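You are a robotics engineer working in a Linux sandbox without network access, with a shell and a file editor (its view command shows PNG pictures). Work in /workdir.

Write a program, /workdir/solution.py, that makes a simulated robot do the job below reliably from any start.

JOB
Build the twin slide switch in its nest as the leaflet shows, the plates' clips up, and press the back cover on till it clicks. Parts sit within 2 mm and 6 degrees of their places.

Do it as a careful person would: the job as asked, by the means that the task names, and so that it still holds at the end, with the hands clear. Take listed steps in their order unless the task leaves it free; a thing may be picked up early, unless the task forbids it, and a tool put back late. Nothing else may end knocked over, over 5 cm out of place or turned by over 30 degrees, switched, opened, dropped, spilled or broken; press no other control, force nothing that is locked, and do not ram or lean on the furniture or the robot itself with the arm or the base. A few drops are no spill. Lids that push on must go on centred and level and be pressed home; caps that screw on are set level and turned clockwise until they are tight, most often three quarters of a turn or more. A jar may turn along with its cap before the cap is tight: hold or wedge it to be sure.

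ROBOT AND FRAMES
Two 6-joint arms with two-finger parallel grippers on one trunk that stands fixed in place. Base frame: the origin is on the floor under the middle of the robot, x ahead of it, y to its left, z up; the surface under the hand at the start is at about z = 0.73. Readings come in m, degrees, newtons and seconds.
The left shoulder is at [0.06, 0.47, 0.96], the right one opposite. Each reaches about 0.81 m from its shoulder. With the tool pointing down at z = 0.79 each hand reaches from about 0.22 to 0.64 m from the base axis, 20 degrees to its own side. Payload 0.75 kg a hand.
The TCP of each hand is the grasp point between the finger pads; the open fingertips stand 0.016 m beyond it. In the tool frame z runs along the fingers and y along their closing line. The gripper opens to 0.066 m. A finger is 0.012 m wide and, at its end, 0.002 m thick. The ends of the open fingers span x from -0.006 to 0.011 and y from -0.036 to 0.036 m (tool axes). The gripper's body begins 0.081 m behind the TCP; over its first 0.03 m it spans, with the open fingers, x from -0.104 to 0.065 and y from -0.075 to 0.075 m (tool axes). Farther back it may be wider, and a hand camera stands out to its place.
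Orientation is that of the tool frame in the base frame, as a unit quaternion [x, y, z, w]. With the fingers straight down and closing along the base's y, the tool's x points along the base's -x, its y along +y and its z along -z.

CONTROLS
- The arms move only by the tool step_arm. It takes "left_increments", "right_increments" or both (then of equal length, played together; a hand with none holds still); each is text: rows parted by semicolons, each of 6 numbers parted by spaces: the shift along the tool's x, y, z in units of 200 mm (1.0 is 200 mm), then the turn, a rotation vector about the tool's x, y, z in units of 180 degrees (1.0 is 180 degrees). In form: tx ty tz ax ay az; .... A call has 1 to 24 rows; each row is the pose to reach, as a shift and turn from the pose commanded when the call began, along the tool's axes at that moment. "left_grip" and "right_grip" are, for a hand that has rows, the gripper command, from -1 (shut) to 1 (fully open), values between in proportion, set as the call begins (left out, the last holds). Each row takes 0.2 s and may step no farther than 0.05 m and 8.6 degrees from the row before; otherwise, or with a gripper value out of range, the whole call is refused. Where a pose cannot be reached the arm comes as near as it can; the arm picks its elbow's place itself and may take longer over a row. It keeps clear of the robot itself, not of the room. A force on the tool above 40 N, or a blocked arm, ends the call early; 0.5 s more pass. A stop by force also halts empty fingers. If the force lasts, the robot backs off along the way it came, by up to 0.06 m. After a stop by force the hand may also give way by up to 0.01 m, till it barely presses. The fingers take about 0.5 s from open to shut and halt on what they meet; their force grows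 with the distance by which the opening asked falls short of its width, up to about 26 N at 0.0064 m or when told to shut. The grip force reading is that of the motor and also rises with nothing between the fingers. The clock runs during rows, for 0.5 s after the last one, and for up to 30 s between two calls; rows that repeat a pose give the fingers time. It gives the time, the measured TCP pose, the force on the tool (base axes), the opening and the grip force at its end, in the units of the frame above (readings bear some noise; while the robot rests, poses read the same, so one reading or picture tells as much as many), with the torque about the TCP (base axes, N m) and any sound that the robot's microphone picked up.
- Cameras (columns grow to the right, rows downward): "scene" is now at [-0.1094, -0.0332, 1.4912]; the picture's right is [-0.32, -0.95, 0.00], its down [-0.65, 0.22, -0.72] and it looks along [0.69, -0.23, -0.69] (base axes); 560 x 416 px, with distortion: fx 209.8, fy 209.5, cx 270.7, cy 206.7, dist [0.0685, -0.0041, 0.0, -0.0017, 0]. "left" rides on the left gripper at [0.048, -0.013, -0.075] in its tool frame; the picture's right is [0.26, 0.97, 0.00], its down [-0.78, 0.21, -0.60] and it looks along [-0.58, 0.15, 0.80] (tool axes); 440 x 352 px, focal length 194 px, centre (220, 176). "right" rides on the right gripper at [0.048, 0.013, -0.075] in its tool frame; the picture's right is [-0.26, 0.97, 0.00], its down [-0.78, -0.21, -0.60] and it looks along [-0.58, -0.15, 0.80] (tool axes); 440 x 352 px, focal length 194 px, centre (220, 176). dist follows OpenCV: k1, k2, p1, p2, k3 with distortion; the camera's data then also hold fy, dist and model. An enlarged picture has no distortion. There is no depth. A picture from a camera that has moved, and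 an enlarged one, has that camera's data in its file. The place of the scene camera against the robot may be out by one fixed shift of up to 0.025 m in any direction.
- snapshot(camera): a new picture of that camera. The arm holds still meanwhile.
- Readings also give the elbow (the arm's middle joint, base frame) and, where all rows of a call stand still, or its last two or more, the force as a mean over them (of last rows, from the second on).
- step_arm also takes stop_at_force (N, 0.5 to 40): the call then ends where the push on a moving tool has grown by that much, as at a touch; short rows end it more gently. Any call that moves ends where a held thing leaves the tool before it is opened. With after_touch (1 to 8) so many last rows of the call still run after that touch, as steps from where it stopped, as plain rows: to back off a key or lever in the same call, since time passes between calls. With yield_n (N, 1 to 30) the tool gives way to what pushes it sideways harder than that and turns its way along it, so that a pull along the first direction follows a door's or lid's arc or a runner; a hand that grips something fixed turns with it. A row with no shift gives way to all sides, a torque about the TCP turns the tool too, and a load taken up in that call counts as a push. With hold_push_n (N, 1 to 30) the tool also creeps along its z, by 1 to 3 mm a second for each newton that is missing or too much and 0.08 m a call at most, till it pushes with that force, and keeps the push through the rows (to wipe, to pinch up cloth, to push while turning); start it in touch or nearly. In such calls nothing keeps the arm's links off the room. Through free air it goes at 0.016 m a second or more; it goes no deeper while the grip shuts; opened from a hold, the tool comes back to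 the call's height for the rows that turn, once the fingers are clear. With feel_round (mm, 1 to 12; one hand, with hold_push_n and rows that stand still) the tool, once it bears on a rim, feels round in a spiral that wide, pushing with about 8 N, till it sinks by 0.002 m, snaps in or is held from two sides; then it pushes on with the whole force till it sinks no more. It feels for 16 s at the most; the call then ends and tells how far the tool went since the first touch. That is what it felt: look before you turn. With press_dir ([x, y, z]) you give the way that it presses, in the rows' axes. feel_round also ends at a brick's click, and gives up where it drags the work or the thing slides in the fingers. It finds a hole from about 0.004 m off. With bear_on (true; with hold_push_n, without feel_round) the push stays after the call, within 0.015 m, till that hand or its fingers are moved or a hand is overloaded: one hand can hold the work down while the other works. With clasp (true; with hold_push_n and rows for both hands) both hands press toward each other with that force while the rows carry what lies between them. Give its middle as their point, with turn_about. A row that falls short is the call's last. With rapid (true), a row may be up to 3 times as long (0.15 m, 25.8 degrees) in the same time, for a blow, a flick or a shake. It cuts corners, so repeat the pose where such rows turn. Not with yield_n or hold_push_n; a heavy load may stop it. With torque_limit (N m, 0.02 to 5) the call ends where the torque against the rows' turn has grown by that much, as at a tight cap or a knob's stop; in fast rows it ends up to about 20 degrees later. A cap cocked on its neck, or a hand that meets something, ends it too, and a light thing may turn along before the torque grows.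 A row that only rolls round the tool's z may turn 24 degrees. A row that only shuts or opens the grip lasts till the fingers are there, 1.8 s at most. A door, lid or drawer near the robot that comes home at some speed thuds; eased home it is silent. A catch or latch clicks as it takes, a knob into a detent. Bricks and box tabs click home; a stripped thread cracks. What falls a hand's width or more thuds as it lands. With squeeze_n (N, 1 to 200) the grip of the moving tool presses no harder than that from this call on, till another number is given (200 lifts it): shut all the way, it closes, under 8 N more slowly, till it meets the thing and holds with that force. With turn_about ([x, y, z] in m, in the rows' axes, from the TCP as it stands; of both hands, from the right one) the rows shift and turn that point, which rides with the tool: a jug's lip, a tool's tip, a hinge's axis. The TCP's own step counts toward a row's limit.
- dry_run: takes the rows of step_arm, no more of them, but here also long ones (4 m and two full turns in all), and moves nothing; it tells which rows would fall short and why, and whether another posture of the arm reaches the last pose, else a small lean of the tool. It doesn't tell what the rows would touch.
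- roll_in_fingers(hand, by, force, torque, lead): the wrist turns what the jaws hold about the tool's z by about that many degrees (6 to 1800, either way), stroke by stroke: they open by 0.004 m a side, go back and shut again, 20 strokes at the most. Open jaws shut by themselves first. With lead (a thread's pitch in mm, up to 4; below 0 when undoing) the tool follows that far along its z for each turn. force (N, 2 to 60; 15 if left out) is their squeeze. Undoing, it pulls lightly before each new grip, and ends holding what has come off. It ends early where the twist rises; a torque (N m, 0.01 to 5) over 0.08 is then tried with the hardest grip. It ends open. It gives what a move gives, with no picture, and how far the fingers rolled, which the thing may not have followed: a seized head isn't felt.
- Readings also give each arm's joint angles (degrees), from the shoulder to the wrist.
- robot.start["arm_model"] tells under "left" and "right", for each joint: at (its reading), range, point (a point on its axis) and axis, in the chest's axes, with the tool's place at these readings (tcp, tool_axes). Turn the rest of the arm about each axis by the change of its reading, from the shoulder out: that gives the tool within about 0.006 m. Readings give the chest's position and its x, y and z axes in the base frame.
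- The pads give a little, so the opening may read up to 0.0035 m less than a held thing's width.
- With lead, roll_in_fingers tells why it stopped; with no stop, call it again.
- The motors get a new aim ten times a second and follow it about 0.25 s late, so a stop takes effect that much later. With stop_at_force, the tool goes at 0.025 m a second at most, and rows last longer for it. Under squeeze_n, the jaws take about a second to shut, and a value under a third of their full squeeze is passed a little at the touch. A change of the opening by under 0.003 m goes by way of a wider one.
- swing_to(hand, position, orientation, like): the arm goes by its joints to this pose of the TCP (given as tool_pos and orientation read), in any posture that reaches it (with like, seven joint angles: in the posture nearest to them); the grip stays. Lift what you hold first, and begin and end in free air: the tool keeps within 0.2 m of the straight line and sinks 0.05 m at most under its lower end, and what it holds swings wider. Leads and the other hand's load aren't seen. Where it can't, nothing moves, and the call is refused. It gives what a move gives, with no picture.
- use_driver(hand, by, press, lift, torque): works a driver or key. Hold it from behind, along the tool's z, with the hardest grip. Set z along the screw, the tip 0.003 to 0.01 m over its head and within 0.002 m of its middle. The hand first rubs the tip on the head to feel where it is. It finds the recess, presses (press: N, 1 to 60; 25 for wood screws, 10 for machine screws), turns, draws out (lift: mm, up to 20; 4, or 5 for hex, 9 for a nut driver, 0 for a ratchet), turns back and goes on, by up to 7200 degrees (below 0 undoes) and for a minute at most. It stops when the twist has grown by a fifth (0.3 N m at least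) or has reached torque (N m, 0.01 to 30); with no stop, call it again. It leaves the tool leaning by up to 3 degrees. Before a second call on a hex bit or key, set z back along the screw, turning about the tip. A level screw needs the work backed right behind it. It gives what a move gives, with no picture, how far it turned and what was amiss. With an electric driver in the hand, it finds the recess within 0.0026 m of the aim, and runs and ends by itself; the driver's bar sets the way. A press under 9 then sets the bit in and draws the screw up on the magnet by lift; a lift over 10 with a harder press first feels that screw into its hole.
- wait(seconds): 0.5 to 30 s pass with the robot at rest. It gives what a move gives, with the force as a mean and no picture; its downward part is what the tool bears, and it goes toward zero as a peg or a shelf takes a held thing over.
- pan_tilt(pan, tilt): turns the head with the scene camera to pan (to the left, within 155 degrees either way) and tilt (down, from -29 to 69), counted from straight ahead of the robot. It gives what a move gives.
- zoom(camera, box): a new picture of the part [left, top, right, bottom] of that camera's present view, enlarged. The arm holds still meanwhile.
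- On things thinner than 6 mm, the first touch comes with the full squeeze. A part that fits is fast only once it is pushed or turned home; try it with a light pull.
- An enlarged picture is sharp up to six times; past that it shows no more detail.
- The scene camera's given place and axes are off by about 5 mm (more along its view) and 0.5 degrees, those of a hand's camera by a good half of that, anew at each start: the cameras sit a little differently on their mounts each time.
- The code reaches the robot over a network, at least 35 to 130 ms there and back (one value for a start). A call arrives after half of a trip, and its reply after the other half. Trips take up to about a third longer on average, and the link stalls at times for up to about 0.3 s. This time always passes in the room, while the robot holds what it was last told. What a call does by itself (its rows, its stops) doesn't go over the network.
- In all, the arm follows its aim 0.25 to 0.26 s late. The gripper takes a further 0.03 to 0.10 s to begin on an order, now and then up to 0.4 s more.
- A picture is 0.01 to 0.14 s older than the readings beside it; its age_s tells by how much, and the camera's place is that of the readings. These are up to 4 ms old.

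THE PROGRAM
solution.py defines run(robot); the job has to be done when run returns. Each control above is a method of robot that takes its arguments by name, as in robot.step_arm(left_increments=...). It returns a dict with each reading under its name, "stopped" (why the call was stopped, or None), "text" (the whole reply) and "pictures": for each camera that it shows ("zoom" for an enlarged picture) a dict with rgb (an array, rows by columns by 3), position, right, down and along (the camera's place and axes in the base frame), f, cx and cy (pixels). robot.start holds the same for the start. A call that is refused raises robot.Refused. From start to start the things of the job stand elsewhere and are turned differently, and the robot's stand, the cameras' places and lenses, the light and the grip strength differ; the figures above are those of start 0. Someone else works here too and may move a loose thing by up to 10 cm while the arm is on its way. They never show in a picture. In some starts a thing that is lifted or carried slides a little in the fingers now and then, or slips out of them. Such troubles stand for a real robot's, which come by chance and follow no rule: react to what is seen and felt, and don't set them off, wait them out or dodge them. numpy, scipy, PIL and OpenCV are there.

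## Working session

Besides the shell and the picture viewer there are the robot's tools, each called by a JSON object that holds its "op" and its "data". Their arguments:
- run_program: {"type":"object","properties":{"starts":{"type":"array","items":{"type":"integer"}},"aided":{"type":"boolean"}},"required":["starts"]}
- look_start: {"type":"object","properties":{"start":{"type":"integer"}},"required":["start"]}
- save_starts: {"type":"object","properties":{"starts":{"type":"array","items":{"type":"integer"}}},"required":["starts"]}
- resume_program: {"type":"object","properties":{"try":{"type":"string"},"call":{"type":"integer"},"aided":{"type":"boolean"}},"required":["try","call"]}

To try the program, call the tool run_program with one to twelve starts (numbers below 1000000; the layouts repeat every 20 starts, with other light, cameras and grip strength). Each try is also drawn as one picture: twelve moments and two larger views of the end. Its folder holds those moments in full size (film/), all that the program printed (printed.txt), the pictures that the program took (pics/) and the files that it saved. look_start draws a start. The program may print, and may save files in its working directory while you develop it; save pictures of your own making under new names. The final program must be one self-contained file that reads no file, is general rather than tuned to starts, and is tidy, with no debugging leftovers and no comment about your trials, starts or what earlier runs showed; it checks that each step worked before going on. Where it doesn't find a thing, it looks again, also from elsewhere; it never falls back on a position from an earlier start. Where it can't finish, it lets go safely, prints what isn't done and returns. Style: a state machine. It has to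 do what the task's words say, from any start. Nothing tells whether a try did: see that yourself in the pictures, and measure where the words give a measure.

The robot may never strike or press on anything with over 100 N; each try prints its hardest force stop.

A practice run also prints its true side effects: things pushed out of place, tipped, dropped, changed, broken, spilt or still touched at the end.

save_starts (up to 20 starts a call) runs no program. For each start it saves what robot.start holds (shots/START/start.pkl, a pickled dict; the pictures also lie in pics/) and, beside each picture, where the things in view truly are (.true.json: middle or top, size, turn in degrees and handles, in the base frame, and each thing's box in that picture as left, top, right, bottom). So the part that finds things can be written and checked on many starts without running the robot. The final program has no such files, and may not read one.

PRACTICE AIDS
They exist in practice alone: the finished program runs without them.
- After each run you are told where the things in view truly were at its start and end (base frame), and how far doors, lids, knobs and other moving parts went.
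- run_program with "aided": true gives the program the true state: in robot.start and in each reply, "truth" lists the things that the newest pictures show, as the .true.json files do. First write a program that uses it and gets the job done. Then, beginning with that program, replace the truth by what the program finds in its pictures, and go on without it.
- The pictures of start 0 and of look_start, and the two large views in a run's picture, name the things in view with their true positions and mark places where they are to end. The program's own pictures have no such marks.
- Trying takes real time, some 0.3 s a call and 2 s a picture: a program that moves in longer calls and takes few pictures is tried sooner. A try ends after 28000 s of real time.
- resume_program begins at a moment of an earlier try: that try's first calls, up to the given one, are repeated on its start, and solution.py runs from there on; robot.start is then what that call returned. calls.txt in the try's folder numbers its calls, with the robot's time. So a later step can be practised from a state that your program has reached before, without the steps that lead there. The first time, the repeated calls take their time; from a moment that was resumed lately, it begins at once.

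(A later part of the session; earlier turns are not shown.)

```bash
cd /workdir && cat src/p5_plan.py
```

```text
# ---------------------------------------------------------------- kinds of things and their grasps

# Where to grip, in a part's frame (mm): the closing line, the width there, the point that the fingers
# aim at, how low and how far past that point their tips may go, the range of leans (degrees, counted
# toward the camera's side), and a cost.
Hold = namedtuple('Hold', 'closing width aim floor depth leans cost')


class Kind:
    """A kind of thing: its looks, the ways it can lie (tilts in degrees) and a table of grasps."""

    def __init__(self, name, shape, colour, tilts=((0, 0),), holds=()):
        self.name, self.shape, self.colour = name, shape, colour
        self.rests = [self.grounded(turn(np.r_[tilt, 0] * DEG) @ shift(-shape.centre), 0) for tilt in tilts]
        grasps = []
        for hold in holds:
            for lean, flip in product(np.arange(hold.leans[0], hold.leans[1] + 1, 5) * DEG, (1, -1)):
                along = np.cross(flip * hold.closing, Z) * np.sin(lean) - Z * np.cos(lean)
                room = (hold.aim[2] - hold.floor) * MM - Fingers.HALF_WIDTH * abs(np.sin(lean))
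                depth = min(room / max(np.cos(lean), 0.01), hold.depth * MM) if abs(lean) < 60 * DEG else hold.depth * MM
                pose = shift(np.array(hold.aim) * MM + depth * along)
                pose[:3, :3] = np.array([np.cross(flip * hold.closing, along), flip * hold.closing, along]).T
                grasps.append((pose @ shift(-Fingers.TIP), hold.width * MM, hold.cost))
        if grasps:
            self.grasps, self.widths, self.costs = map(np.array, zip(*grasps))

    def bottom(self, pose):
        return apply(pose, self.shape.corners)[..., 2].min()

    def grounded(self, pose, height):
        """The pose, raised or lowered till the lowest corner has this height."""
        return above(pose, height - self.bottom(pose))

    def lying(self, spot, rests=None, step=15):
        """Poses at a spot, for each way of lying and each heading."""
        return [shift(spot) @ turn(heading * DEG * Z) @ rest for rest in (self.rests if rests is None else rests)
                for heading in range(0, 180 if rest[2, 2] > 0.99 and self.shape is not PLATE else 360, step)]

    def levelled(self, pose):
        """The pose, turned into the nearest way of lying if there is one within a few degrees."""
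        ups = [(rest @ flip)[2, :3] for rest in self.rests for flip in (np.eye(4), HALF_TURN)]
        up = pose[:3, :3] @ max(ups, key=lambda u: u @ pose[2, :3])
        return turn(np.cross(up, Z), apply(pose, self.shape.centre)) @ pose if up[2] > np.cos(9 * DEG) else pose


class Thing:
    """A thing on the map. Its slack says how far off its pose may be (mm, degrees)."""

    def __init__(self, kind, pose):
        self.kind, self.pose = kind, pose
        self.slack = np.array([6, 6, 0.7, 0.4, 0.4, 3])

    @property
    def centre(self):
        return apply(self.pose, self.kind.shape.centre)

    @property
    def body(self):
        return self.kind.shape, self.pose


SLIDER_TILTS = ((0, 0), (0, 40), (90, 0), (180, 0))
SLIDER_HOLDS = (Hold(Y, 16.8, (0, 0, 22), 15.5, 6, (-80, 80), 0), Hold(Y, 16.8, (0, 0, 25), 17.5, 6, (-30, 30), 2),
                Hold(X, 42, (0, 0, 19), 13, 3, (-140, 140), 1))
THE_NEST = Kind('nest', NEST, 'pale')
THE_RACK = Kind('rack', RACK, 'brown')
THE_HOLDER = Kind('holder', HOLDER, 'brown')
THE_FRAME = Kind('frame', FRAME, 'dark', holds=[Hold(X, 54, (0, 0, 14), 7, 7, (-45, 45), 0)])
RED_SLIDER = Kind('red slider', SLIDER, 'red', SLIDER_TILTS, SLIDER_HOLDS)
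GREEN_SLIDER = Kind('green slider', SLIDER, 'green', SLIDER_TILTS, SLIDER_HOLDS)
A_PLATE = Kind('switch plate', PLATE, 'pale', ((0, 0), (40, 0), (-40, 0)),
               (Hold(Y, 16.9, (0, 0, 4.5), 0.3, 4.2, (-35, 35), 0), Hold(X, 37.2, (0, 0, 2.4), 0.3, 2.1, (-55, 55), 1)))
A_TERMINAL = Kind('terminal block', TERMINAL, 'brown', ((0, 0), (90, 0)),
                  (Hold(Y, 16.8, (0, 0, 5), 1, 4, (-45, 45), 0), Hold(X, 46.8, (0, 0, 4.2), 1, 3, (-100, 100), 1)))
THE_COVER = Kind('back cover', COVER, 'pale', holds=[Hold(X, 58.6, (0, 0, 17), 11, 6, (5, 45), 0)])

# The leaflet's steps: each part's seat across the nest and over its foot, the heights at which the part
# enters and may be let go, and how far it may lie off its seat along the channels (mm).
# The nest's y points away from the robot, and a plate's x toward its clip.
Step = namedtuple('Step', 'kind across height entry release play')
STEPS = (Step(THE_FRAME, 0, 15.8, 18.8, 15.8, 2),
         Step(RED_SLIDER, 18, 5.6, 22.4, 15.5, 4), Step(GREEN_SLIDER, -18, 5.6, 22.4, 15.5, 4),
         Step(A_PLATE, 18, 27.6, 36.4, 27.6, 1.5), Step(A_PLATE, -18, 27.6, 36.4, 27.6, 1.5),
         Step(A_TERMINAL, 18, 33, 36.4, 33, 2), Step(A_TERMINAL, -18, 33, 36.4, 33, 2),
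         Step(THE_COVER, 0, 21.4, 36.4, 22, 2))


# ---------------------------------------------------------------- the map of the bench

class Bench:
    """What the scene camera has found on the bench, and how high things stand everywhere."""
    CORNER, CELLS = np.array([0.12, -0.66]), (720, 1320)
    GRID = CORNER + np.dstack(np.mgrid[:CELLS[0]:2, :CELLS[1]:2]) * MM

    def __init__(self, robot):
        self.robot = robot
        self.fixtures, self.seated, self.loose = [], [], []
        self.letdowns = []  # kinds and places that were mapped but proved of no use
        self.camera, self.overview, self.close_ups = None, None, {}
        self.clutter = np.zeros(self.CELLS, np.float32)
        self.mat = np.ones(self.GRID.shape[:2], bool)

    @property
    def things(self):
        return self.fixtures + self.seated + self.loose

    def bodies(self, without=None):
        return [thing.body for thing in self.things if thing is not without]

    def close_up(self, spot):
        """The enlarged picture of the patch of bench that the spot lies in."""
        patch = min(product((0.33, 0.55), (-0.36, -0.12, 0.12, 0.36)), key=lambda middle: norm(middle - spot[:2]))
        if patch not in self.close_ups:
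            self.close_ups[patch] = zoom(self.robot, 'scene', self.camera, cube(np.r_[patch, BENCH], 30 * MM))
        return self.close_ups[patch]

    def from_above(self, image, height):
        return sample(image, self.overview.pixels(np.dstack([self.GRID, np.full(self.GRID.shape[:2], BENCH + height)])))

    def blobs(self, kind):
        """Spots where the overview shows the kind's colour, the likeliest first."""
        overview = self.overview
        known = [thing.body for thing in self.things if thing not in self.fixtures or thing.kind.colour == kind.colour]
        colour = self.from_above(overview.colour(kind.colour) * ~overview.silhouette(known, 1), kind.shape.centre[2] + 4 * MM)
        ground = self.from_above(np.maximum(overview.colour('mat'), overview.silhouette(self.bodies(), 1)), 0)
        size = kind.shape.radius / (5 * MM)
        score = cv2.GaussianBlur(colour, (0, 0), size) - cv2.GaussianBlur(colour, (0, 0), size * 2)
        score *= ramp(cv2.GaussianBlur(ground, (0, 0), size * 3), 0.3, 0.3)
        score *= np.all(np.abs(self.GRID - (0.45, 0)) < (0.26, 0.54), 2)
        peaks = (score == cv2.dilate(score, np.ones((int(size) * 4 + 1,) * 2, np.uint8))) & (score > 0.04)
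        return self.GRID[peaks][np.argsort(-score[peaks])]

    def find(self, kind):
        """Looks closely at the likeliest spots for one more thing of a kind."""
        best, least = None, -np.inf
        for x, y in self.blobs(kind)[:8]:
            spot = np.array([x, y, self.ground(x, y)])
            picture = self.close_up(spot)
            found = search(picture, kind.shape, kind.colour, kind.lying(spot), 12 * MM + kind.shape.radius / 4,
                           (20, 20, 12, 2, 2, 10), self.bodies())
            thing = Thing(kind, kind.levelled(found.pose))
            poses = [picture.slide(thing.pose, thing.centre, level - kind.bottom(thing.pose)) for level in self.levels(spot)]
            thing.pose = min(poses, key=lambda pose: self.misfit(kind.shape, pose) - pose[2, 3] / 100)
            score = found.quality - 0.2 * sum(other is kind and norm(thing.centre - place) < 20 * MM for other, place in self.letdowns)
            if found.quality > 0.35 and score > least and all(norm(thing.centre - other.centre) > 12 * MM for other in self.loose):
                best, least = thing, score
            if least > 0.78:
                break
        return [best] if best else []

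    def survey(self, kinds, pan):
        """Maps the fixtures, one loose thing for each of the kinds, and whatever else is in the way."""
        self.robot.pan_tilt(pan=pan, tilt=50)
        self.camera = Picture(self.robot.snapshot(camera='scene')['pictures']['scene']).pose
        overview = zoom(self.robot, 'scene', self.camera, [(x, y, BENCH) for x in (0.35, 0.7) for y in (-0.5, 0.5)])
        self.overview, self.close_ups, self.loose = overview, {}, []
        if not self.fixtures:
            self.fixtures = self.find(THE_NEST)
        for kind in (THE_RACK, THE_HOLDER):
            if self.fixtures and kind not in [thing.kind for thing in self.fixtures]:
                self.fixtures += self.find(kind)
        for thing in self.fixtures:
            thing.pose = facing_away(thing.pose)
        for kind in sorted(kinds, key=lambda kind: -kind.shape.radius):
            self.loose += self.find(kind)
        free = cv2.medianBlur(np.maximum(overview.colour('mat'), overview.silhouette(self.bodies(), 3)), 5)
        self.mat = self.from_above(free, 0) > 0.4
        solid, clutter = np.maximum.accumulate(self.mat), np.zeros(self.mat.shape, np.float32)
        for height in np.array([2, 8, 16, 26, 40, 60, 90, 130, 200]) * MM:
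            solid = solid & (self.from_above(free, height) < 0.4)
            clutter[solid] = height
        self.clutter = cv2.resize(clutter, self.CELLS[::-1], interpolation=cv2.INTER_NEAREST)

    @property
    def nest(self):
        return self.fixtures[0]

    def support(self, point, margin=0.0):
        """The fixture under a point, if any."""
        for thing in self.fixtures:
            if np.all(np.abs(apply(inverse(thing.pose), point))[:2] < thing.kind.shape.high.max(0)[:2] + margin):
                return thing

    def move(self, thing, pose):
        """Corrects a thing's pose, along with those of the things on it."""
        riders = [other for other in self.seated + self.loose if self.support(other.centre) is thing]
        correction = pose @ inverse(thing.pose)
        for other in [thing] + riders:
            other.pose = correction @ other.pose

    def ground(self, x, y):
        """The height of the bench or of a fixture's top at a spot."""
        thing = self.support((x, y, BENCH))
        if thing is None:
            return BENCH
        shape, local = thing.kind.shape, apply(inverse(thing.pose), (x, y, BENCH))
        under = np.all((shape.low - 2 * MM < local)[:, :2] & (local < shape.high + 2 * MM)[:, :2], 1)
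        return BENCH + shape.high[under, 2].max(initial=0)

    def levels(self, point):
        """The heights at which a thing may lie around a point."""
        fixture = self.support(point, 8 * MM)
        return BENCH + np.unique(np.r_[0, fixture.kind.shape.high[:, 2] if fixture else 0])

    def misfit(self, shape, pose):
        """By how much more than a trifle a loose thing would float or cut into what it lies on."""
        points = apply(pose, shape.point)
        gaps = [points[:, 2] - BENCH]
        for thing in self.fixtures + self.seated:
            other, there = thing.body
            if norm(thing.centre - pose[:3, 3]) < 0.1:
                gaps += [other.distance(apply(inverse(there), points)), shape.distance(apply(inverse(pose) @ there, other.point))]
        gap = np.concatenate(gaps).min()
        return max(gap - 2 * MM, -2 * (gap + MM), 0)

    def relief(self, without=None):
        """The heights of the known things over the bench, on a grid of millimetres."""
        heights = np.zeros(self.CELLS, np.float32)
        boxes = [corners for shape, pose in self.bodies(without) for corners in apply(pose, shape.corners)]
        for corners in sorted(boxes, key=lambda c: c[:, 2].max()):
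            cells = np.round((corners[:, :2] - self.CORNER)[:, ::-1] / MM * 8).astype(np.int32)
            cv2.fillConvexPoly(heights, cv2.convexHull(cells), float(corners[:, 2].max() - BENCH), shift=3)
        return heights

    def free_spots(self, without):
        """Bare spots on the mat within reach of both arms, of the left and of the right."""
        bare = self.mat & (self.relief(without)[::2, ::2] == 0)
        room = np.minimum(cv2.distanceTransform(bare.astype(np.uint8), cv2.DIST_L2, 5) * 2 * MM, 70 * MM)
        return [np.r_[self.GRID.reshape(-1, 2)[np.argmax(room - 0.2 * norm(self.GRID - wish))], BENCH]
                for wish in ((0.33, 0), (0.38, 0.2), (0.38, -0.2))]


# ---------------------------------------------------------------- planning

def hand_points():
    """Points on the shut hand in the tool frame: x, y, z, the finger's side, and the room they need."""
    rows = [(x, side * y, 16 - back, side, 0.05 * back) for side in (-1, 1) for back in (0, 4, 8, 13, 20, 30, 45, 65)
            for x in (-1.8 - 0.367 * back, 3, 8 + 0.198 * back) for y in (0.1 * back, 1.5 + 0.45 * back)]
    rows += [(x, y, -81, 0, 6) for x in (-25, 25) for y in (-75, -50, 50, 75)]
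    rows += [(x, y, -81, 0, 6) for x in (-104, -80, -55, 45, 65) for y in (-28, 0, 28)]
    rows += [(x, y, z, 0, 6) for z in (-125, -200) for x, y in ((-104, 0), (65, 0), (0, -75), (0, 75))]
    return np.array(rows) * [MM, MM, MM, 1, MM]


def pointing(offset):
    """Poses of the tool, with all headings, leans and rolls, that bring a point of its frame to the origin."""
    return np.array([turn(heading * DEG * Z) @ turn((180 + lean) * DEG * Y) @ turn(roll * DEG * Z) @ shift(-offset)
                     for heading in range(0, 360, 20) for lean in range(5, 50, 5) for roll in range(0, 360, 30)])


class Space:
    """The room that a hand has among the things on the bench and before the robot's own deck."""
    HAND = hand_points()
    DECK_EDGE, DECK_HEIGHT = 0.21, 0.13

    def __init__(self, bench, without=None):
        relief = bench.relief(without)
        relief[:int((self.DECK_EDGE - bench.CORNER[0]) / MM)] = self.DECK_HEIGHT
        self.close, self.near, self.far = (cv2.dilate(heights, cv2.getStructuringElement(cv2.MORPH_ELLIPSE, (size, size)))
                                           for heights, size in ((relief, 3), (relief, 9), (np.maximum(relief, bench.clutter), 21)))
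        self.clutter = bench.clutter

    def depths(self, points, poses, maps):
        """How deep the points of the tool lie under each map, at each pose (mm)."""
        world = points @ np.swapaxes(poses[:, :3, :3], 1, 2) + poses[:, None, :3, 3]
        u, v = np.clip(np.round((world[..., :2] - Bench.CORNER) / MM).astype(int), 0, np.array(Bench.CELLS) - 1).T
        return [(BENCH + heights[u, v].T - world[..., 2]) / MM for heights in maps]

    def cost(self, arm, poses, gaps):
        """What it costs the arm to come down onto each pose with the fingers that far apart."""
        cost = arm.strain(poses)
        able = np.isfinite(cost)
        points = self.HAND[:, :3] + np.broadcast_to(gaps, cost.shape)[able][:, None, None] / 2 * self.HAND[:, 3:4] * Y
        close, near, clutter = (np.maximum((depth + self.HAND[:, 4] / MM).max(1), 0)
                                for depth in self.depths(points, poses[able], (self.close, self.near, self.clutter)))
        cost[able] += np.where(close < 4, 3 * close, np.inf) + 0.15 * np.minimum(near, 8) + 0.2 * np.minimum(clutter, 40)
        return cost

    def path(self, arm, target):
        """A way to a pose through free air: by the joints, lifted and drawn in as far as is needed."""
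        start, goal = arm.q, arm.joints(target)[0]
        count = 3 + int(np.max(np.abs(goal - start) / DEG / (2.8, 3, 5, 6, 6, 6.5)))
        shares = np.interp(np.arange(1, count + 1), (0, 1, count - 1, count), (0, 0.5 / (count - 1), 1 - 0.5 / (count - 1), 1))
        direct = np.array([arm.true(start + share * (goal - start)) for share in shares])
        inward = (arm.shoulder - direct[:, :3, 3]) * [1, 1, 0]
        hump = np.minimum(2 * np.sin(np.pi * shares), 1)[:, None]
        points = np.r_[self.HAND[:, :3] + arm.gap / 2 * self.HAND[:, 3:4] * Y, cube(15 * MM * Z, 25 * MM)]
        options = []
        for lift, pull in product((0, 20, 45, 80), (10, 50, 100)):
            path = direct.copy()
            path[:, :3, 3] += hump * (lift * Z + pull * inward / norm(inward)[:, None]) * MM
            crowding = np.maximum(self.depths(points, path, [self.far])[0].max(1) + 15, 0).sum()
            options.append((crowding + 30 * np.isinf(arm.strain(path)).sum() + 0.1 * (lift + pull), path))
        return list(min(options, key=lambda option: option[0])[1])


Pick = namedtuple('Pick', 'cost arm pose grasp width opening')


class Route:
    """The cheapest ways to get a part to its seat, if need be by laying it down and gripping it anew."""
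    REGRASP = 4.0

    def __init__(self, bench, arms, part, seats):
        self.arms, self.part, self.kind, self.seats = arms, part, part.kind, np.reshape(seats, (-1, 4, 4))
        self.space = Space(bench, part)
        kind, spots = part.kind, bench.free_spots(part)
        poses = sum((kind.lying(spot, kind.rests[:1], 30) for spot in spots), kind.lying(spots[0], kind.rests[1:], 30))
        self.stops = np.array([pose @ flip for pose in poses for flip in (np.eye(4), HALF_TURN)])
        upright = self.stops[:, 2, 2] > 0.99
        self.toll = np.where(upright, self.REGRASP, 2 * self.REGRASP)
        at_stop = np.array([self.space.cost(arm, self.stops[:, None] @ kind.grasps, kind.widths + 10 * MM) for arm in arms])
        at_seat = np.array([self.seat_costs(arm, kind.grasps, kind.widths).min(0, initial=np.inf) for arm in arms])
        self.from_stop = np.where(upright, 100.0 if len(seats) else 0.0, 200.0)
        for _ in range(3):
            self.onward = np.minimum(at_seat, (at_stop + (self.toll + self.from_stop)[:, None]).min(1))
            self.from_stop = np.minimum(self.from_stop, (at_stop + kind.costs + self.onward[:, None]).min((0, 2)))

    def seat_costs(self, arm, grasps, widths):
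        """Only a grip on the part's sides, or one on a frame or cover, leaves the fingers room at the seat."""
        fits = widths <= self.kind.widths.min() + MM
        return np.where(fits, 1.5 * self.space.cost(arm, self.seats[:, None] @ grasps, widths + 4 * MM), np.inf)

    def best_pick(self, pose, present=None, doubt=0):
        """The best grasp of the part where it lies, with a liking for the present arm and its pose."""
        kind, picks = self.kind, []
        for (arm, onward), slant, room in product(zip(self.arms, self.onward), (0, -7, 7), (12, 6)):
            poses = pose @ kind.grasps @ turn(slant * DEG * X, Fingers.TIP) @ shift(-0.06 * abs(slant) * MM * Z)
            openings = np.minimum(kind.widths + room * MM, Arm.OPEN)
            costs = (self.space.cost(arm, poses, openings) + kind.costs + onward + 0.9 * abs(slant) + 0.15 * (12 - room)
                     + np.where(np.abs((pose @ kind.grasps)[:, 2, 1]) < 0.26, 0, np.inf))
            if present is not None:
                turned = np.array([angle(T, present.pose) for T in poses])
                costs += np.minimum(turned / (20 * DEG), 1.5) if arm is present else 2
            k = costs.argmin()
            picks.append(Pick(costs[k] + doubt, arm, poses[k], kind.grasps[k], kind.widths[k], openings[k]))
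        return min(picks, key=lambda pick: pick.cost)

    def destination(self, arm, grasp, width, may_seat=True):
        """Where a part that is held like this should go, if need be back to where it lay:
        its pose there, and whether that is its seat."""
        at_seat = self.seat_costs(arm, grasp[None], width)[:, 0] + (0 if may_seat else np.inf)
        at_stop = self.space.cost(arm, self.stops @ grasp, width + 10 * MM) + self.toll + self.from_stop
        best = np.r_[at_seat, at_stop, 1000].argmin()
        return np.r_[self.seats, self.stops, [self.part.pose]][best], best < len(at_seat)
```

```bash
cd /workdir && cat src/p6_job.py
```

```text
# ---------------------------------------------------------------- the job

class Job:
    """The state machine. Each state is a method that returns the next state, or None at the end."""
    HOVER = 55 * MM
    PATIENCE = 60
    GOOD = 0.45
    # Where the tries at a seat aim, relative to its middle (mm).
    AIMS = ((0, 0), (0, 0), (0, 0.9), (0, -0.9), (1, 0), (-1, 0))

    def __init__(self, robot):
        self.robot, self.bench = robot, Bench(robot)
        self.arms = [Arm(robot, side) for side in ('left', 'right')]
        self.steps, self.effort, self.tries = list(STEPS), 0, 0
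        self.arm = self.part = self.route = self.pick = self.grasp = self.goal = None
        self.oriented, self.slider_offset = False, 0.0

    def run(self, state):
        while state:
            self.effort += 1
            if self.effort > self.PATIENCE + 10 * (self.grasp is not None):
                state = self.give_up
            enter(self, state)  #DBG
            try:
                state = state()
            except (Trouble, self.robot.Refused) as trouble:
                print(trouble)
                dbg('TROUBLE', trouble)  #DBG
                state = None if state in (self.give_up, self.finish) else self.recover

    # states: getting to know the bench

    def prepare(self):
        for arm in self.arms:
            arm.relax()
            if not arm.calibrate():
                self.park(arm)
                arm.calibrate()
        return self.survey

    def survey(self):
        """Maps the bench with the arms out of the way, if need be with the head turned another way."""
        self.use(None)
        for pan in (0, 15, -15):
            self.bench.survey([step.kind for step in self.steps], pan)
            dbg('  found', *['%s%s' % (t.kind.name[:3], np.round(t.centre / MM).astype(int)) for t in self.bench.things])  #DBG
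            if self.bench.fixtures and any(thing.kind is self.steps[0].kind for thing in self.bench.loose):
                return self.choose if self.oriented else self.orient
        print(f'the {self.steps[0].kind.name if self.bench.fixtures else "nest"} is nowhere to be seen')
        return self.give_up

    def orient(self):
        """Lets each hand look at two fixtures, so that its arm learns its biases."""
        self.oriented = True
        bench, space, views = self.bench, Space(self.bench), pointing(np.array([-15, 0, 85]) * MM)
        for arm in self.arms:
            costs = np.array([space.cost(arm, shift(thing.centre) @ views, Arm.OPEN) for thing in bench.fixtures])
            costs[1:] += 3
            for k in [k for k in np.argsort(costs.min(1))[:2] if np.isfinite(costs[k].min())]:
                self.use(arm)
                arm.glide(space.path(arm, shift(bench.fixtures[k].centre) @ views[costs[k].argmin()]))
                self.sight(arm.look(self.surroundings(bench.fixtures[k])), bench.fixtures[k])
        return self.choose

    # states: taking a part

    def choose(self):
        """Decides on the next part: one that lies astray in the nest, else the one that the leaflet asks for."""
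        bench, step = self.bench, self.steps[0]
        strays = [thing for thing in bench.loose if bench.support(thing.centre) is bench.nest]
        parts = strays or [thing for thing in bench.loose if thing.kind is step.kind]
        if not parts:
            return self.survey
        self.slider_offset = apply(inverse(self.base), bench.seated[-2].centre)[0] if step.kind is A_PLATE else 0.0
        routes = [Route(bench, self.arms, part, self.seats(step.release) if part.kind is step.kind else []) for part in parts]
        picks = [min(route.best_pick(part.pose), route.best_pick(above(part.pose, 20 * MM), doubt=50), key=attrgetter('cost'))
                 for route, part in zip(routes, parts)]
        self.pick, self.route, self.part = min(zip(picks, routes, parts), key=lambda option: option[0].cost)
        dbg('  part', self.part.kind.name, 'pick', show_pick(self.pick))  #DBG
        if np.isinf(self.pick.cost):
            bench.letdowns.append((self.part.kind, self.part.centre))
            raise Trouble(f'no hand can get at the {self.part.kind.name}')
        return self.approach

    def approach(self):
        """Takes a hand over the part and finds the part with that hand's camera."""
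        arm = self.use(self.pick.arm)
        arm.glide(Space(self.bench).path(arm, above(self.pick.pose, self.HOVER)), **arm.grip(Arm.OPEN))
        if not self.locate():
            self.bench.letdowns.append((self.part.kind, self.part.centre))
            return self.survey
        self.pick = self.route.best_pick(self.part.pose, arm)
        dbg('  pick', show_pick(self.pick))  #DBG
        if np.isinf(self.pick.cost):
            return self.choose
        return self.grip if self.pick.arm is arm and angle(self.pick.pose, arm.pose) < 25 * DEG else self.approach

    def grip(self):
        """Comes close, measures the part once more and shuts the fingers on it."""
        arm, part, pick, kind = self.arm, self.part, self.pick, self.part.kind
        planned, spread = inverse(part.pose) @ pick.pose, (3, 3, 0.8, 0.6, 0.6, 3)
        arm.line(above(pick.pose, 20 * MM), **arm.grip(pick.opening))
        picture = arm.look(cube(part.centre, 0.7 * kind.shape.radius + 6 * MM))
        found = search(picture, kind.shape, kind.colour, [part.pose], 6 * MM, spread, self.around(part))
        found = measure(picture, kind.shape, kind.colour, found.pose, spread, self.around(part))
        dbg('  low look q %.2f' % found.quality, difference(found.pose, part.pose) / UNITS)  #DBG
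        if found.quality < self.GOOD:
            arm.rise(self.HOVER - 20 * MM)
            return self.approach
        part.pose = found.pose
        arm.lower_to(part.pose @ planned)
        arm.relax()
        # The jaws will centre the part and turn it square to them; most of any other miss stays.
        nominal, pinch = inverse(pick.grasp), shift(apply(pick.grasp, Fingers.TIP))
        miss = difference(inverse(arm.pose) @ part.pose @ pinch, nominal @ pinch) * (1, 0, 1, 0.7, 1, 0.2)
        self.grasp = inverse(shift(miss[:3]) @ turn(miss[3:], Fingers.TIP) @ nominal)
        arm.jaws(0)
        dbg('  gap', arm.gap / MM, 'of', pick.width / MM)  #DBG
        if not self.holds():
            raise Trouble(f'the fingers missed the {kind.name}')
        return self.lift

    def lift(self):
        arm, part = self.arm, self.part
        self.bench.loose.remove(part)
        self.tries = 0
        if part.kind is self.steps[0].kind is A_PLATE and self.sits(part.pose, 5):
            return self.centre
        arm.rise(self.HOVER)
        self.measure_grasp(arm.look(apply(self.held, part.kind.shape.corners * 1.3)), 1.0)
        return self.carry

    def carry(self):
        """Takes the part to over its seat, or to a free spot if it can't be seated as it is held."""
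        arm, bench = self.arm, self.bench
        may_seat = self.tries < len(self.AIMS) and self.effort < self.PATIENCE
        self.goal, to_seat = self.route.destination(arm, self.grasp, self.pick.width, may_seat)
        top = max(apply(thing.pose, thing.kind.shape.corners)[..., 2].max() for thing in [bench.nest] + bench.seated)
        arm.glide(Space(bench).path(arm, above(self.goal @ self.grasp, top + 22 * MM - self.goal[2, 3] if to_seat else 30 * MM)))
        return self.align if to_seat else self.set_down

    def set_down(self):
        """Stands the part on the bench, to be taken again in another way."""
        arm, part = self.arm, self.part
        self.measure_grasp(arm.look(apply(self.held, part.kind.shape.corners * 1.3)), 0.7)
        arm.lower_to(above(self.goal @ self.grasp, 3 * MM))
        ground = part.kind.bottom(self.goal)
        arm.touch_down(part.kind.bottom(self.held) - ground)
        dbg('  FELT bench at %.1f' % ((part.kind.bottom(self.held) - ground) / MM))  #DBG
        part.pose = part.kind.grounded(part.kind.levelled(self.held), ground)
        self.let_go(12 * MM)
        self.bench.loose.append(part)
        return self.choose

    # states: seating a part

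    def align(self):
        """Brings the part to just over its seat, with the nest and the part in one picture."""
        arm, step = self.arm, self.steps[0]
        self.tries += 1
        self.sight_nest()
        arm.line(self.seat(step.entry + 22) @ self.grasp)
        arm.lower_to(self.seat(step.entry + 4) @ self.grasp, learn=0.6)
        self.sight_nest()
        return self.insert

    def insert(self):
        """Lowers the part, feels for the way in if it lands on a rim, and lets go only if it has gone deep enough."""
        arm, step = self.arm, self.steps[0]
        for each in self.arms:
            each.heard_click = False
        aside = shift(np.r_[self.AIMS[(self.tries - 1) % len(self.AIMS)], 0] * MM)
        arm.lower_to(self.seat(step.entry - 0.5) @ aside @ self.grasp)
        self.sink()
        if 1.3 < self.standing < step.entry - step.release + 3:
            self.feel(aside, 3, 3)
        if step.kind is A_PLATE and 1.3 < self.standing < 5:
            # On a lip, the plate drags its slider along, and drops in only once that is at its stop.
            self.slider_offset = 0.0
            self.feel(aside, 7.5, 0.7)
        if self.standing > 1.8:
            arm.rise((step.entry - step.release - self.standing + 22) * MM)
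            return self.align if self.tries < len(self.AIMS) else self.carry
        return self.centre if step.kind is A_PLATE else self.release

    def centre(self):
        """Moves a plate, and its slider with it, to the middle of the channel."""
        self.slider_offset = 0.0
        seat, start, lead = self.seat(self.steps[0].height), self.arm.pose, 0
        for _ in range(6):
            off = apply(inverse(seat), self.held[:3, 3])[0]
            dbg('  CENTRE %.1f at %.1f' % (off / MM, self.standing))  #DBG
            if abs(off) < 0.5 * MM:
                break
            lead -= 0.8 * off
            self.arm.rub(start, [np.r_[lead * seat[:2, 0], 0]] * 2)
        return self.release

    def release(self):
        self.part.pose = self.seat(self.steps[0].height)
        self.let_go(5 * MM)
        return self.inspect

    def inspect(self):
        """Checks by a picture that the part sits in its place. If not, it counts as loose again."""
        step, part, kind = self.steps[0], self.part, self.part.kind
        picture = self.sight_nest()
        found = measure(picture, kind.shape, kind.colour, self.seat(step.height), (2, 2, 0.5, 0.5, 0.5, 3), self.around(part))
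        dbg('  SEATED', kind.name, 'q %.2f' % found.quality, difference(inverse(self.seat(step.height)) @ found.pose, np.eye(4)) / UNITS)  #DBG
        part.pose = found.pose
        # A cover can only have come down that far around the frame.
        if kind is not THE_COVER and (found.quality < 0.4 or not self.sits(found.pose, step.play)):
            print(f'the {kind.name} does not sit right')
            self.bench.loose.append(part)
            return self.choose
        if kind is THE_FRAME:
            part.pose = facing_away(part.pose)
        self.bench.seated.append(part)
        self.steps.pop(0)
        self.effort = self.tries = 0
        return self.choose if self.steps else self.press

    def press(self):
        """Pushes on the middle of the cover with the shut fingers, ever harder, till it clicks."""
        bench, space, cover = self.bench, Space(self.bench), self.bench.seated[-1]
        self.tries += 1
        poses = shift(apply(cover.pose, 26 * MM * Z)) @ pointing(Fingers.TIP)
        costs = np.array([space.cost(arm, above(poses, 8 * MM), 0) + np.maximum(arm.joints(poses)[0][:, 1] / DEG - 56, 0)
                          + 3 * (1 + poses[:, 2, 2]) for arm in self.arms])
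        side, k = np.unravel_index(costs.argmin(), costs.shape)
        arm, touch = self.use(self.arms[side]), inverse(cover.pose) @ poses[k]
        arm.glide(space.path(arm, above(poses[k], 35 * MM)))
        self.sight_nest()
        arm.line(above(cover.pose @ touch, 25 * MM), **arm.grip(0))
        arm.lower_to(above(cover.pose @ touch, 4 * MM))
        arm.touch_down(14 * MM)
        q = arm.q
        for force in range(4, 25, 4):
            was_home = self.clicked
            arm.press(q, force)
            dbg('  PRESS', force, difference(arm.pose, arm.true(q)) / UNITS, _LOG['calls'][-1][2][arm.side + '_mean force'])  #DBG
            if was_home and force > 8:
                break
        arm.relax()
        arm.rise(45 * MM)
        return self.check_click

    def check_click(self):
        if self.clicked:
            return self.finish
        return self.press if self.tries < 3 else self.give_up

    def finish(self):
        self.use(None)
        print('The switch is built and its cover has clicked home.')

    # states: mishaps

    def recover(self):
        """Gets the hand clear after a step that didn't work, and goes on with the part if it is still held."""
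        arm = self.arm
        for each in self.arms:
            each.relax()
        if self.grasp is not None and self.part not in self.bench.loose and self.holds():
            self.tries += 1
            arm.rise(20 * MM)
            return self.carry
        if self.grasp is not None:
            self.let_go(12 * MM)
        elif arm and arm.pose[2, 3] < BENCH + 0.1:
            arm.rise(45 * MM)
        return self.survey if self.steps else self.check_click

    def give_up(self):
        print('Not done:', ', '.join([f'seating the {step.kind.name}' for step in self.steps] + ['pressing the cover home']))
        if self.grasp is not None:
            with suppress(Trouble, self.robot.Refused):
                self.arm.rise(self.bench.ground(*self.held[:2, 3]) - self.part.kind.bottom(self.held))
            self.let_go(12 * MM)
        self.use(None)

    # the hands

    def use(self, arm):
        """Makes an arm the working one and parks the other."""
        for other in self.arms:
            if other is not arm:
                self.park(other)
        self.arm = arm
        return arm

    def park(self, arm):
        target = shift(0.22, np.sign(arm.shoulder[1]) * 0.55, 1.0) @ turn(np.pi * Y)
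        if norm(arm.pose[:3, 3] - target[:3, 3]) > 0.08:
            arm.glide(Space(self.bench).path(arm, target))

    def holds(self):
        return -4.5 * MM < self.arm.gap - self.pick.width < 2.5 * MM

    @property
    def held(self):
        return self.arm.pose @ inverse(self.grasp)

    @property
    def standing(self):
        """How much higher the held part is than where it may be let go (mm)."""
        return (self.held[2, 3] - self.seat(self.steps[0].release)[2, 3]) / MM

    @property
    def clicked(self):
        return any(arm.heard_click for arm in self.arms)

    def let_go(self, room):
        arm = self.arm
        arm.relax()
        arm.jaws(self.pick.width + room)
        self.grasp = None
        arm.rise(45 * MM)

    def sink(self):
        step = self.steps[0]
        self.arm.touch_down((self.standing - max(step.height + 0.7 - step.release, -3)) * MM)
        dbg('  FELT', difference(inverse(self.seat(step.release)) @ self.held, np.eye(4)) / UNITS)  #DBG

    def feel(self, aside, along, across):
        """Feels round the seat, that far along the channels and across them (mm), and sinks on."""
        middle = self.seat(self.steps[0].release + self.standing) @ aside
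        self.arm.feel_round(middle @ self.grasp, (middle[:2, :2] * (along, across)).T * MM)
        dbg('  FELT', 'round' if along < 5 else 'sweep', difference(inverse(self.seat(self.steps[0].release)) @ self.held, np.eye(4)) / UNITS)  #DBG
        self.sink()

    # the seats

    @property
    def base(self):
        """The nest's pose; once the frame is in, the pose that the nest would have if the frame lay true in it."""
        seated = self.bench.seated
        return above(seated[0].pose, -STEPS[0].height * MM) if seated else self.bench.nest.pose

    def seats(self, height):
        """The poses in which the step's part is right, at some height (mm). A plate follows its slider."""
        step, base = self.steps[0], self.base
        free_to_slide = step.kind.shape in (SLIDER, PLATE)
        along = self.slider_offset or free_to_slide * apply(inverse(base), self.bench.nest.centre)[0] / 2
        seat = base @ shift(along, step.across * MM, height * MM)
        return [seat] if step.kind is A_PLATE else [seat, seat @ HALF_TURN]

    def seat(self, height):
        return min(self.seats(height), key=lambda pose: angle(pose, self.goal))

    def sits(self, pose, play):
        miss = difference(inverse(self.seat(self.steps[0].height)) @ pose, np.eye(4)) / UNITS
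        return np.all(np.abs(miss) < (play, 1.8, 3, 6, 6, 4))

    # the hands' cameras

    def around(self, thing):
        """Whatever may hide a thing from the hand's camera."""
        held = [] if self.grasp is None else [(self.part.kind.shape, self.held)]
        return [self.arm.fingers()] + held + self.bench.bodies(thing)

    def spread(self, thing):
        """How far from its place on the map the hand's camera may see a thing (mm, degrees)."""
        return np.hypot(self.arm.spread(thing.centre), thing.slack)

    def leeway(self, thing):
        return min(2.5 * self.spread(thing)[:2].max() + 4, 40) * MM

    def surroundings(self, thing):
        corners = apply(thing.pose, thing.kind.shape.corners.reshape(-1, 3))
        return np.concatenate([corners + 0.7 * self.leeway(thing) * way for way in (X, -X, Y, -Y)])

    def adopt(self, picture, thing, found, known):
        """Corrects the arm by a sighting of a large thing that lies level, and then the thing by the picture."""
        arm, kind, centre = self.arm, thing.kind, shift(thing.kind.shape.centre)
        if not arm.learn(found.pose @ centre, known @ centre, found.doubt + np.diag((thing.slack * UNITS) ** 2)):
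            return False
        seen = arm.pose @ arm.camera @ inverse(picture.pose) @ found.pose
        picture.pose = arm.pose @ arm.camera
        self.bench.move(thing, fit(picture, kind.shape, kind.colour, seen, thing.slack, self.around(thing), 1.2, known).pose)
        return True

    def sight(self, picture, fixture):
        """Finds a fixture in the hand's picture, and makes the arm, the map and the picture agree on it."""
        kind, spread = fixture.kind, self.spread(fixture)
        known = kind.grounded(kind.levelled(fixture.pose), BENCH)
        poses = [above(known, rise * spread[2] * MM) @ turn(twist * spread[5] * DEG * Z) for rise in (0, -1, 1) for twist in (0, -1, 1)]
        far = search(picture, kind.shape, kind.colour, poses, self.leeway(fixture), 2.5 * spread, self.around(fixture))
        near = search(picture, kind.shape, kind.colour, [known], 0, 1.5 * spread, self.around(fixture))
        found = near if near.quality + 0.15 / spread[:2].max() > far.quality else far
        dbg('  fixture', kind.name, 'q %.2f seen %.2f' % near[1:3], 'far %.2f' % far.quality, (far.pose - near.pose)[:3, 3] / MM, 'spread', spread)  #DBG
        if found.quality < 0.25 or not self.adopt(picture, fixture, found, known):
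            self.arm.doubt *= 1.5
            return False
        fixture.slack = np.array([0.7, 0.7, 0.6, 0.3, 0.3, 0.4])
        return True

    def sight_nest(self):
        """Measures the nest, the frame in it and the part in the fingers, all in one picture."""
        arm, bench = self.arm, self.bench
        held = np.empty((0, 3)) if self.grasp is None else apply(self.held, self.part.kind.shape.corners.reshape(-1, 3) * 1.1)
        for _ in range(3):
            picture = arm.look(np.r_[self.surroundings(bench.nest), held])
            if self.grasp is not None:
                self.measure_grasp(picture, 0.25, 1.0)
            if self.sight(picture, bench.nest):
                break
            arm.rise(12 * MM)
        else:
            raise Trouble('the hand camera cannot make out the nest')
        if bench.seated and self.steps:
            frame = bench.seated[0]
            found = fit(picture, FRAME, 'dark', frame.pose, (0.5, 0.5, 0.05, 0.05, 0.05, 0.8), self.around(frame), 1.5)
            dbg('  frame q %.2f' % found.quality, difference(inverse(bench.nest.pose) @ found.pose, np.eye(4)) / UNITS)  #DBG
            correction = found.pose @ inverse(frame.pose)
            for thing in bench.seated if found.quality > 0.3 else ():
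                thing.pose = correction @ thing.pose
        return picture

    def locate(self):
        """Finds the part in the hand's picture, however it lies."""
        arm, bench, part, kind = self.arm, self.bench, self.part, self.part.kind
        fixture = bench.support(part.centre, 8 * MM)
        points = cube(part.centre, 0.7 * (self.leeway(part) + kind.shape.radius))
        picture = arm.look(np.r_[points, self.surroundings(fixture)] if fixture else points)
        if fixture:
            self.sight(picture, fixture)
        tight = np.hypot(arm.spread(part.centre), (20, 20, 0.7, 0.5, 0.5, 10))
        loose = np.hypot(tight, (0, 0, 2, 4, 4, 0))
        groups = [([part.pose], loose, 0.07)]
        for level in bench.levels(part.centre):
            poses = kind.lying(np.r_[part.centre[:2], level])
            groups += [([pose for pose in poses if lies_flat(pose)], tight, 0),
                       ([pose for pose in poses if not lies_flat(pose)], loose, 0.07)]
        options = []
        for poses, spread, handicap in (group for group in groups if group[0]):
            found = search(picture, kind.shape, kind.colour, poses, self.leeway(part), spread, self.around(part), 4)
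            options.append((found.quality - handicap - min(bench.misfit(kind.shape, found.pose) / (15 * MM), 0.2), found))
        found = max(options, key=lambda option: option[0])[1]
        dbg('  located q %.2f' % found.quality, show_pose(found.pose, kind), 'options', ' '.join('%.2f/%.2f' % (s, f.quality) for s, f in options))  #DBG
        if found.quality > self.GOOD:
            part.pose = found.pose
        return found.quality > self.GOOD

    def measure_grasp(self, picture, slack, least=0.65):
        """Measures where the part sits in the fingers, between whose pads it may have slid."""
        arm, kind = self.arm, self.part.kind
        if not self.holds():
            raise Trouble(f'the {kind.name} has slipped out of the fingers')
        spread = slack * np.array([1.5, 0.5, 1, 1.5, 2, 1.2])
        found = measure(picture, kind.shape, kind.colour, self.held, spread, [arm.fingers()],
                        arm.pose[:3, :3], (4, 0.7, 4, 2, 10, 2), least)
        dbg('  in hand q %.2f' % found.quality, 'moved', difference(inverse(arm.pose) @ found.pose @ shift(kind.shape.centre), inverse(self.grasp) @ shift(kind.shape.centre)) / UNITS, 'gap %.1f' % (arm.gap / MM))  #DBG
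        self.grasp = inverse(found.pose) @ arm.pose


def run(robot):
    job = Job(robot)
    job.run(job.prepare)
```

```bash
cd /workdir && cat src/devhook.py src/devjob.py brief.py tl.py t_loc.py; ls runs
```

```text
# ================================================================ DEV HOOK (not in the final program)
import pickle as _pk, time as _time, traceback as _tb
np.set_printoptions(precision=2, suppress=True, linewidth=200)
_LOG = {'calls': [], 'fits': [], 'notes': []}
def dbg(*a):
    _LOG['notes'].append((len(_LOG['calls']) - 1, ' '.join(str(x) for x in a)))
class _Logged:
    def __init__(s, robot):
        s._r = robot; s.start = robot.start; s.Refused = robot.Refused
        _LOG['views'] = RESUME[2] if globals().get('RESUME') else {c: dict({k: np.array(p[k]).tolist() for k in ('f', 'cx', 'cy', 'position', 'right', 'down', 'along')}, rgb=np.shape(p['rgb'])) for c, p in robot.start['pictures'].items()}
        _LOG['calls'].append(('start', {}, {k: v for k, v in robot.start.items() if k != 'pictures'}))
    def __getattr__(s, name):
        if name.startswith('__'): raise AttributeError(name)
        def f(**kw):
            try: r = getattr(s._r, name)(**kw)
            except s.Refused as e:
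                dbg('REFUSED', name, e); print('REFUSED', name, e); raise
            _LOG['calls'].append((name, kw, {k: v for k, v in r.items() if k != 'pictures'}))
            for p in r.get('pictures', {}).values(): p['tag'] = len(_LOG['calls']) - 1
            return r
        return f
_pinit = Picture.__init__
def _pi(self, data):
    _pinit(self, data); self.tag = data.get('tag', 0)
Picture.__init__ = _pi
def _sname(sh):
    if isinstance(sh, Fingers): return ('Fingers', 2 * abs(sh.corners[0][0][1]))
    return next((k for k, v in globals().items() if v is sh and k.isupper()), '?')
_fit, _search, _depth = fit, search, [0]
def _rec(kind, picture, shape, pose, r, others):
    _LOG['fits'].append(dict(kind=kind, tag=picture.tag, cam=picture.pose.copy(), shape=_sname(shape), start=pose, pose=r.pose, q=r.quality, seen=r.seen,
                             others=[(_sname(s), T) for s, T in others]))
def fit(picture, shape, colour, pose, spread, others=(), *a, **k):
    r = _fit(picture, shape, colour, pose, spread, others, *a, **k)
    if not _depth[0]: _rec('fit', picture, shape, pose, r, others)
    return r
def search(picture, shape, colour, poses, radius, spread, others=(), *a, **k):
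    _depth[0] += 1
    try: r = _search(picture, shape, colour, poses, radius, spread, others, *a, **k)
    finally: _depth[0] -= 1
    _rec('search', picture, shape, poses[0], r, others)
    return r
_measure = measure
def measure(picture, shape, colour, pose, spread, others=(), *a, **k):
    _depth[0] += 1
    try: r = _measure(picture, shape, colour, pose, spread, others, *a, **k)
    finally: _depth[0] -= 1
    _rec('measure', picture, shape, pose, r, others)
    return r
_run = run
def run(robot):
    try: _run(_Logged(robot))
    except Exception: print(_tb.format_exc()[-900:])
    finally:
        if not globals().get('REPLAY'): _pk.dump(_LOG, open('log.pkl', 'wb'))

import io as _io, zlib as _zl, base64 as _b64
_LOG['states'] = []
class _P(_pk.Pickler):
    def persistent_id(s, o):
        if isinstance(o, _Logged): return 'robot'
        if isinstance(o, Picture): return 'None'
        if isinstance(o, (Kind, Shape, Step)): 
            if isinstance(o, Step): return 'STEPS[%d]' % STEPS.index(o)
            return next(k for k, v in globals().items() if v is o and k.isupper())
        if type(o).__module__ == __name__ and not isinstance(o, type):
            return None
        if isinstance(o, type) and o.__name__ in globals() and globals()[o.__name__] is o: return o.__name__
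def _freeze(job):
    f = _io.BytesIO(); _P(f).dump(job); return _zl.compress(f.getvalue(), 4)
def _thaw(blob, robot):
    u = _pk.Unpickler(_io.BytesIO(_zl.decompress(blob))); u.persistent_load = lambda k: eval(k, globals(), {'robot': robot}); return u.load()
def enter(job, state):
    t = [c[2]['time_s'] for c in _LOG['calls'] if 'time_s' in c[2]][-1]
    dbg(state.__name__.upper(), 't=%.0f' % t)
    if not globals().get('REPLAY'):
        _LOG['states'].append((len(_LOG['calls']) - 1, state.__name__, _freeze(job)))
    stop = globals().get('STOP')
    if stop and stop(job, state): raise SystemError('STOP')
def show_pose(T, kind):
    return '%s yaw %.0f tilt %.0f' % (np.round(apply(T, kind.shape.centre) / MM, 1), np.arctan2(T[1, 0], T[0, 0]) / DEG, np.arccos(min(1, T[2, 2])) / DEG)
def show_pick(p):
    return 'cost %.1f %s lean %.0f (on part %.0f) width %.0f open %.0f q %s' % (p.cost, p.arm.side, np.arccos(-p.pose[2, 2]) / DEG, np.arccos(-p.grasp[2, 2]) / DEG, p.width / MM, p.opening / MM, np.round(p.arm.joints(p.pose)[0] / DEG))
if globals().get('RESUME'):
    def _run(robot):
        robot.start = dict(robot.start, pictures={c: dict(v, rgb=np.zeros(v['rgb'])) for c, v in RESUME[2].items()})
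        job = _thaw(_b64.b64decode(RESUME[1]), robot)
        job.run(getattr(job, RESUME[0]))
import pickle,sys,re
L=pickle.load(open(f'/workdir/runs/{sys.argv[1]}/log.pkl','rb'))
a=int(sys.argv[2]) if len(sys.argv)>2 else 0; b=int(sys.argv[3]) if len(sys.argv)>3 else 10**9
o=''
def nums(t): return [float(v) for v in t.split('[')[1].split(']')[0].split()]
for n,t in L['notes']:
    if not a<=n<=b: continue
    t=re.sub(r' +',' ',t).replace('[ ','[').replace(' ]',']')
    if re.match(r'[A-Z_]+ t=',t):
        s=t.split()[0].lower()
        if s in('choose','survey'): o+='\n%d:%s'%(n,s[:2])
        elif s in('align','insert'): o+=' %d%s'%(n,s[0]) if s=='align' else ''
        elif s in('lift','release','centre','carry','inspect','prepare','orient'): pass
        else: o+=' %d%s'%(n,s[:3])
    elif t.startswith(' part'): o+='(%s %s)'%(t.split(' pick')[0][6:].replace('switch ','').replace(' slider','').replace(' block','').replace('back ',''),' '.join(t.split('cost ')[1].split()[:4]).replace(' lean','').replace('left','L').replace('right','R'))
    elif t.startswith(' FELT bench'): o+=' b'+t.split()[-1]
    elif t.startswith(' FELT'): o+=' %s%.1f'%({'round':'~','again':'=','sweep':'~~'}.get(t.split()[1],'F'),nums(t)[2])
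    elif t.startswith(' CENTRE'): o+=' c'+t.split()[1]
    elif t.startswith(' SEATED'): o+=' %d{q%s %s}'%(n,t.split(' q ')[1].split()[0],' '.join('%.1f'%v for v in nums(t)))
    elif t.startswith(' PRESS'): o+=' P%s:%.1f'%(t.split()[1],nums(t)[2])
    elif t.startswith(('TROUBLE',' HEARD')): o+=' %d!%s!'%(n,t.strip().replace('TROUBLE ','')[:38])
    elif t.startswith(' located'): o+='(q'+t.split()[2]+')'
    elif t.startswith(' in hand') and max(map(abs,nums(t)))>2.5: o+=' %d<%s>'%(n,' '.join('%.0f'%v for v in nums(t)))
print(sys.argv[1],o)
# python3 tl.py RUN a b : compact truth trace of the parts in the nest (y or x relative to nest), only on change
import pickle,numpy as np,sys
L=pickle.load(open(f'/workdir/runs/{sys.argv[1]}/log.pkl','rb')); a,b=int(sys.argv[2]),int(sys.argv[3]); keys=sys.argv[4].split(',')
st={n:t.split()[0] for n,t in L['notes'] if t.split()[0].isupper() and ' t=' in t}
old=None
for n,c in enumerate(L['calls'][a:b+1],a):
    r=c[2]; t=[x for x in r.get('truth',[]) if any(k in x['name'] for k in keys) and abs(x['centre'][0]-.49)<.04 and x['centre'][2]>.744]
    s=' '.join('%s(%d %d %d %d/%d)'%(x['name'].split()[-2 if 'slider' in x['name'] else -1][:3],*np.round(np.array(x['centre'])*1e3),x['yaw'],x['tilt']) for x in t)
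    if s!=old or n in st: print(n,c[0][:5],s if s!=old else '',st.get(n,''))
    old=s
# replays Job.locate on recorded approach pictures and compares with the truth
from d2 import *
import d2,io,zlib
def thaw(blob):
    u=pickle.Unpickler(io.BytesIO(zlib.decompress(blob))); u.persistent_load=lambda k: eval(k,vars(d2),{'robot':None}); j=u.load(); j.bench.letdowns=[]; return j
def show_pose(*a): return ''
d2.show_pose=show_pose; notes=[]; d2.dbg=lambda *a: notes.append(a)
K=os.environ.get('K','')
for run in sys.argv[1:]:
    L=pickle.load(open(f'runs/{run}/log.pkl','rb')); C=L['calls']
    Zs=dict(zip([n for n,c in enumerate(C) if c[0]=='zoom'],zooms(run))); o=run
    for n,name,blob in L['states']:
        if name!='approach': continue
        J=thaw(blob)
        if K not in J.part.kind.name: continue
        tag=next((k for k in Zs if k>n),None); old=[t for k,t in L['notes'] if k==tag and 'located' in t]
        if not old: continue
        arm=J.arm=J.pick.arm; arm.note(C[tag-1][2])
        def look(points):
            p=load(Zs[tag]); p.pose=arm.pose@arm.camera; return p
        arm.look=look; t0=time.time(); ok=J.locate(); q=float(notes[-1][0].split()[-1]); T=J.part.pose; c=J.part.centre
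        off=np.r_[J.bench.nest.centre[0]-.49,0,0]
        tr=[t for t in C[tag][2].get('truth',[]) if J.part.kind.name.split()[-1] in t['name'] and J.part.kind.name.split()[0] in t['name']]
        o+=' | %d %s q%.2f(%s)'%(tag,J.part.kind.name[:3],q,old[0].split()[2][1:])
        if tr and ok:
            t=min(tr,key=lambda t:norm(t['centre']-c+off)); e=(c-off-t['centre'])/MM; per=360 if J.part.kind is A_PLATE else 180
            o+=' z%+.1f t%.0f/%d y%.0f'%(e[2],np.arccos(min(1,T[2,2]))/DEG,t['tilt'],(np.arctan2(T[1,0],T[0,0])/DEG-t['yaw']+per/2)%per-per/2)+(' xy%s'%e[:2].round() if norm(e[:2])>9 else '')
        if tag>450: break
    print(o,flush=True)
002_start1
003_start0
004_start0
005_start0
006_start0
006_start1
006_start2
006_start3
006_start4
006_start5
006_start6
006_start7
006_start8
006_start9
007_start0
008_start0
009_start0
010_start0
011_start11
011_start31
012_start9
013_start0
013_start1
013_start2
013_start20
014_start0
014_start1
015_start0
016_start0
016_start1
017_start2
018_start2
019_start2
020_start0
020_start13
020_start6
021_start10
021_start14
022_start10
022_start14
022_start3
023_start10
023_start14
023_start3
024_start10
025_start10
025_start14
025_start3
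025_start8
026_start0
026_start1
026_start13
026_start14
026_start15
026_start3
026_start6
026_start9
027_start0
027_start1
027_start14
027_start15
027_start2
027_start3
027_start4
027_start6
```

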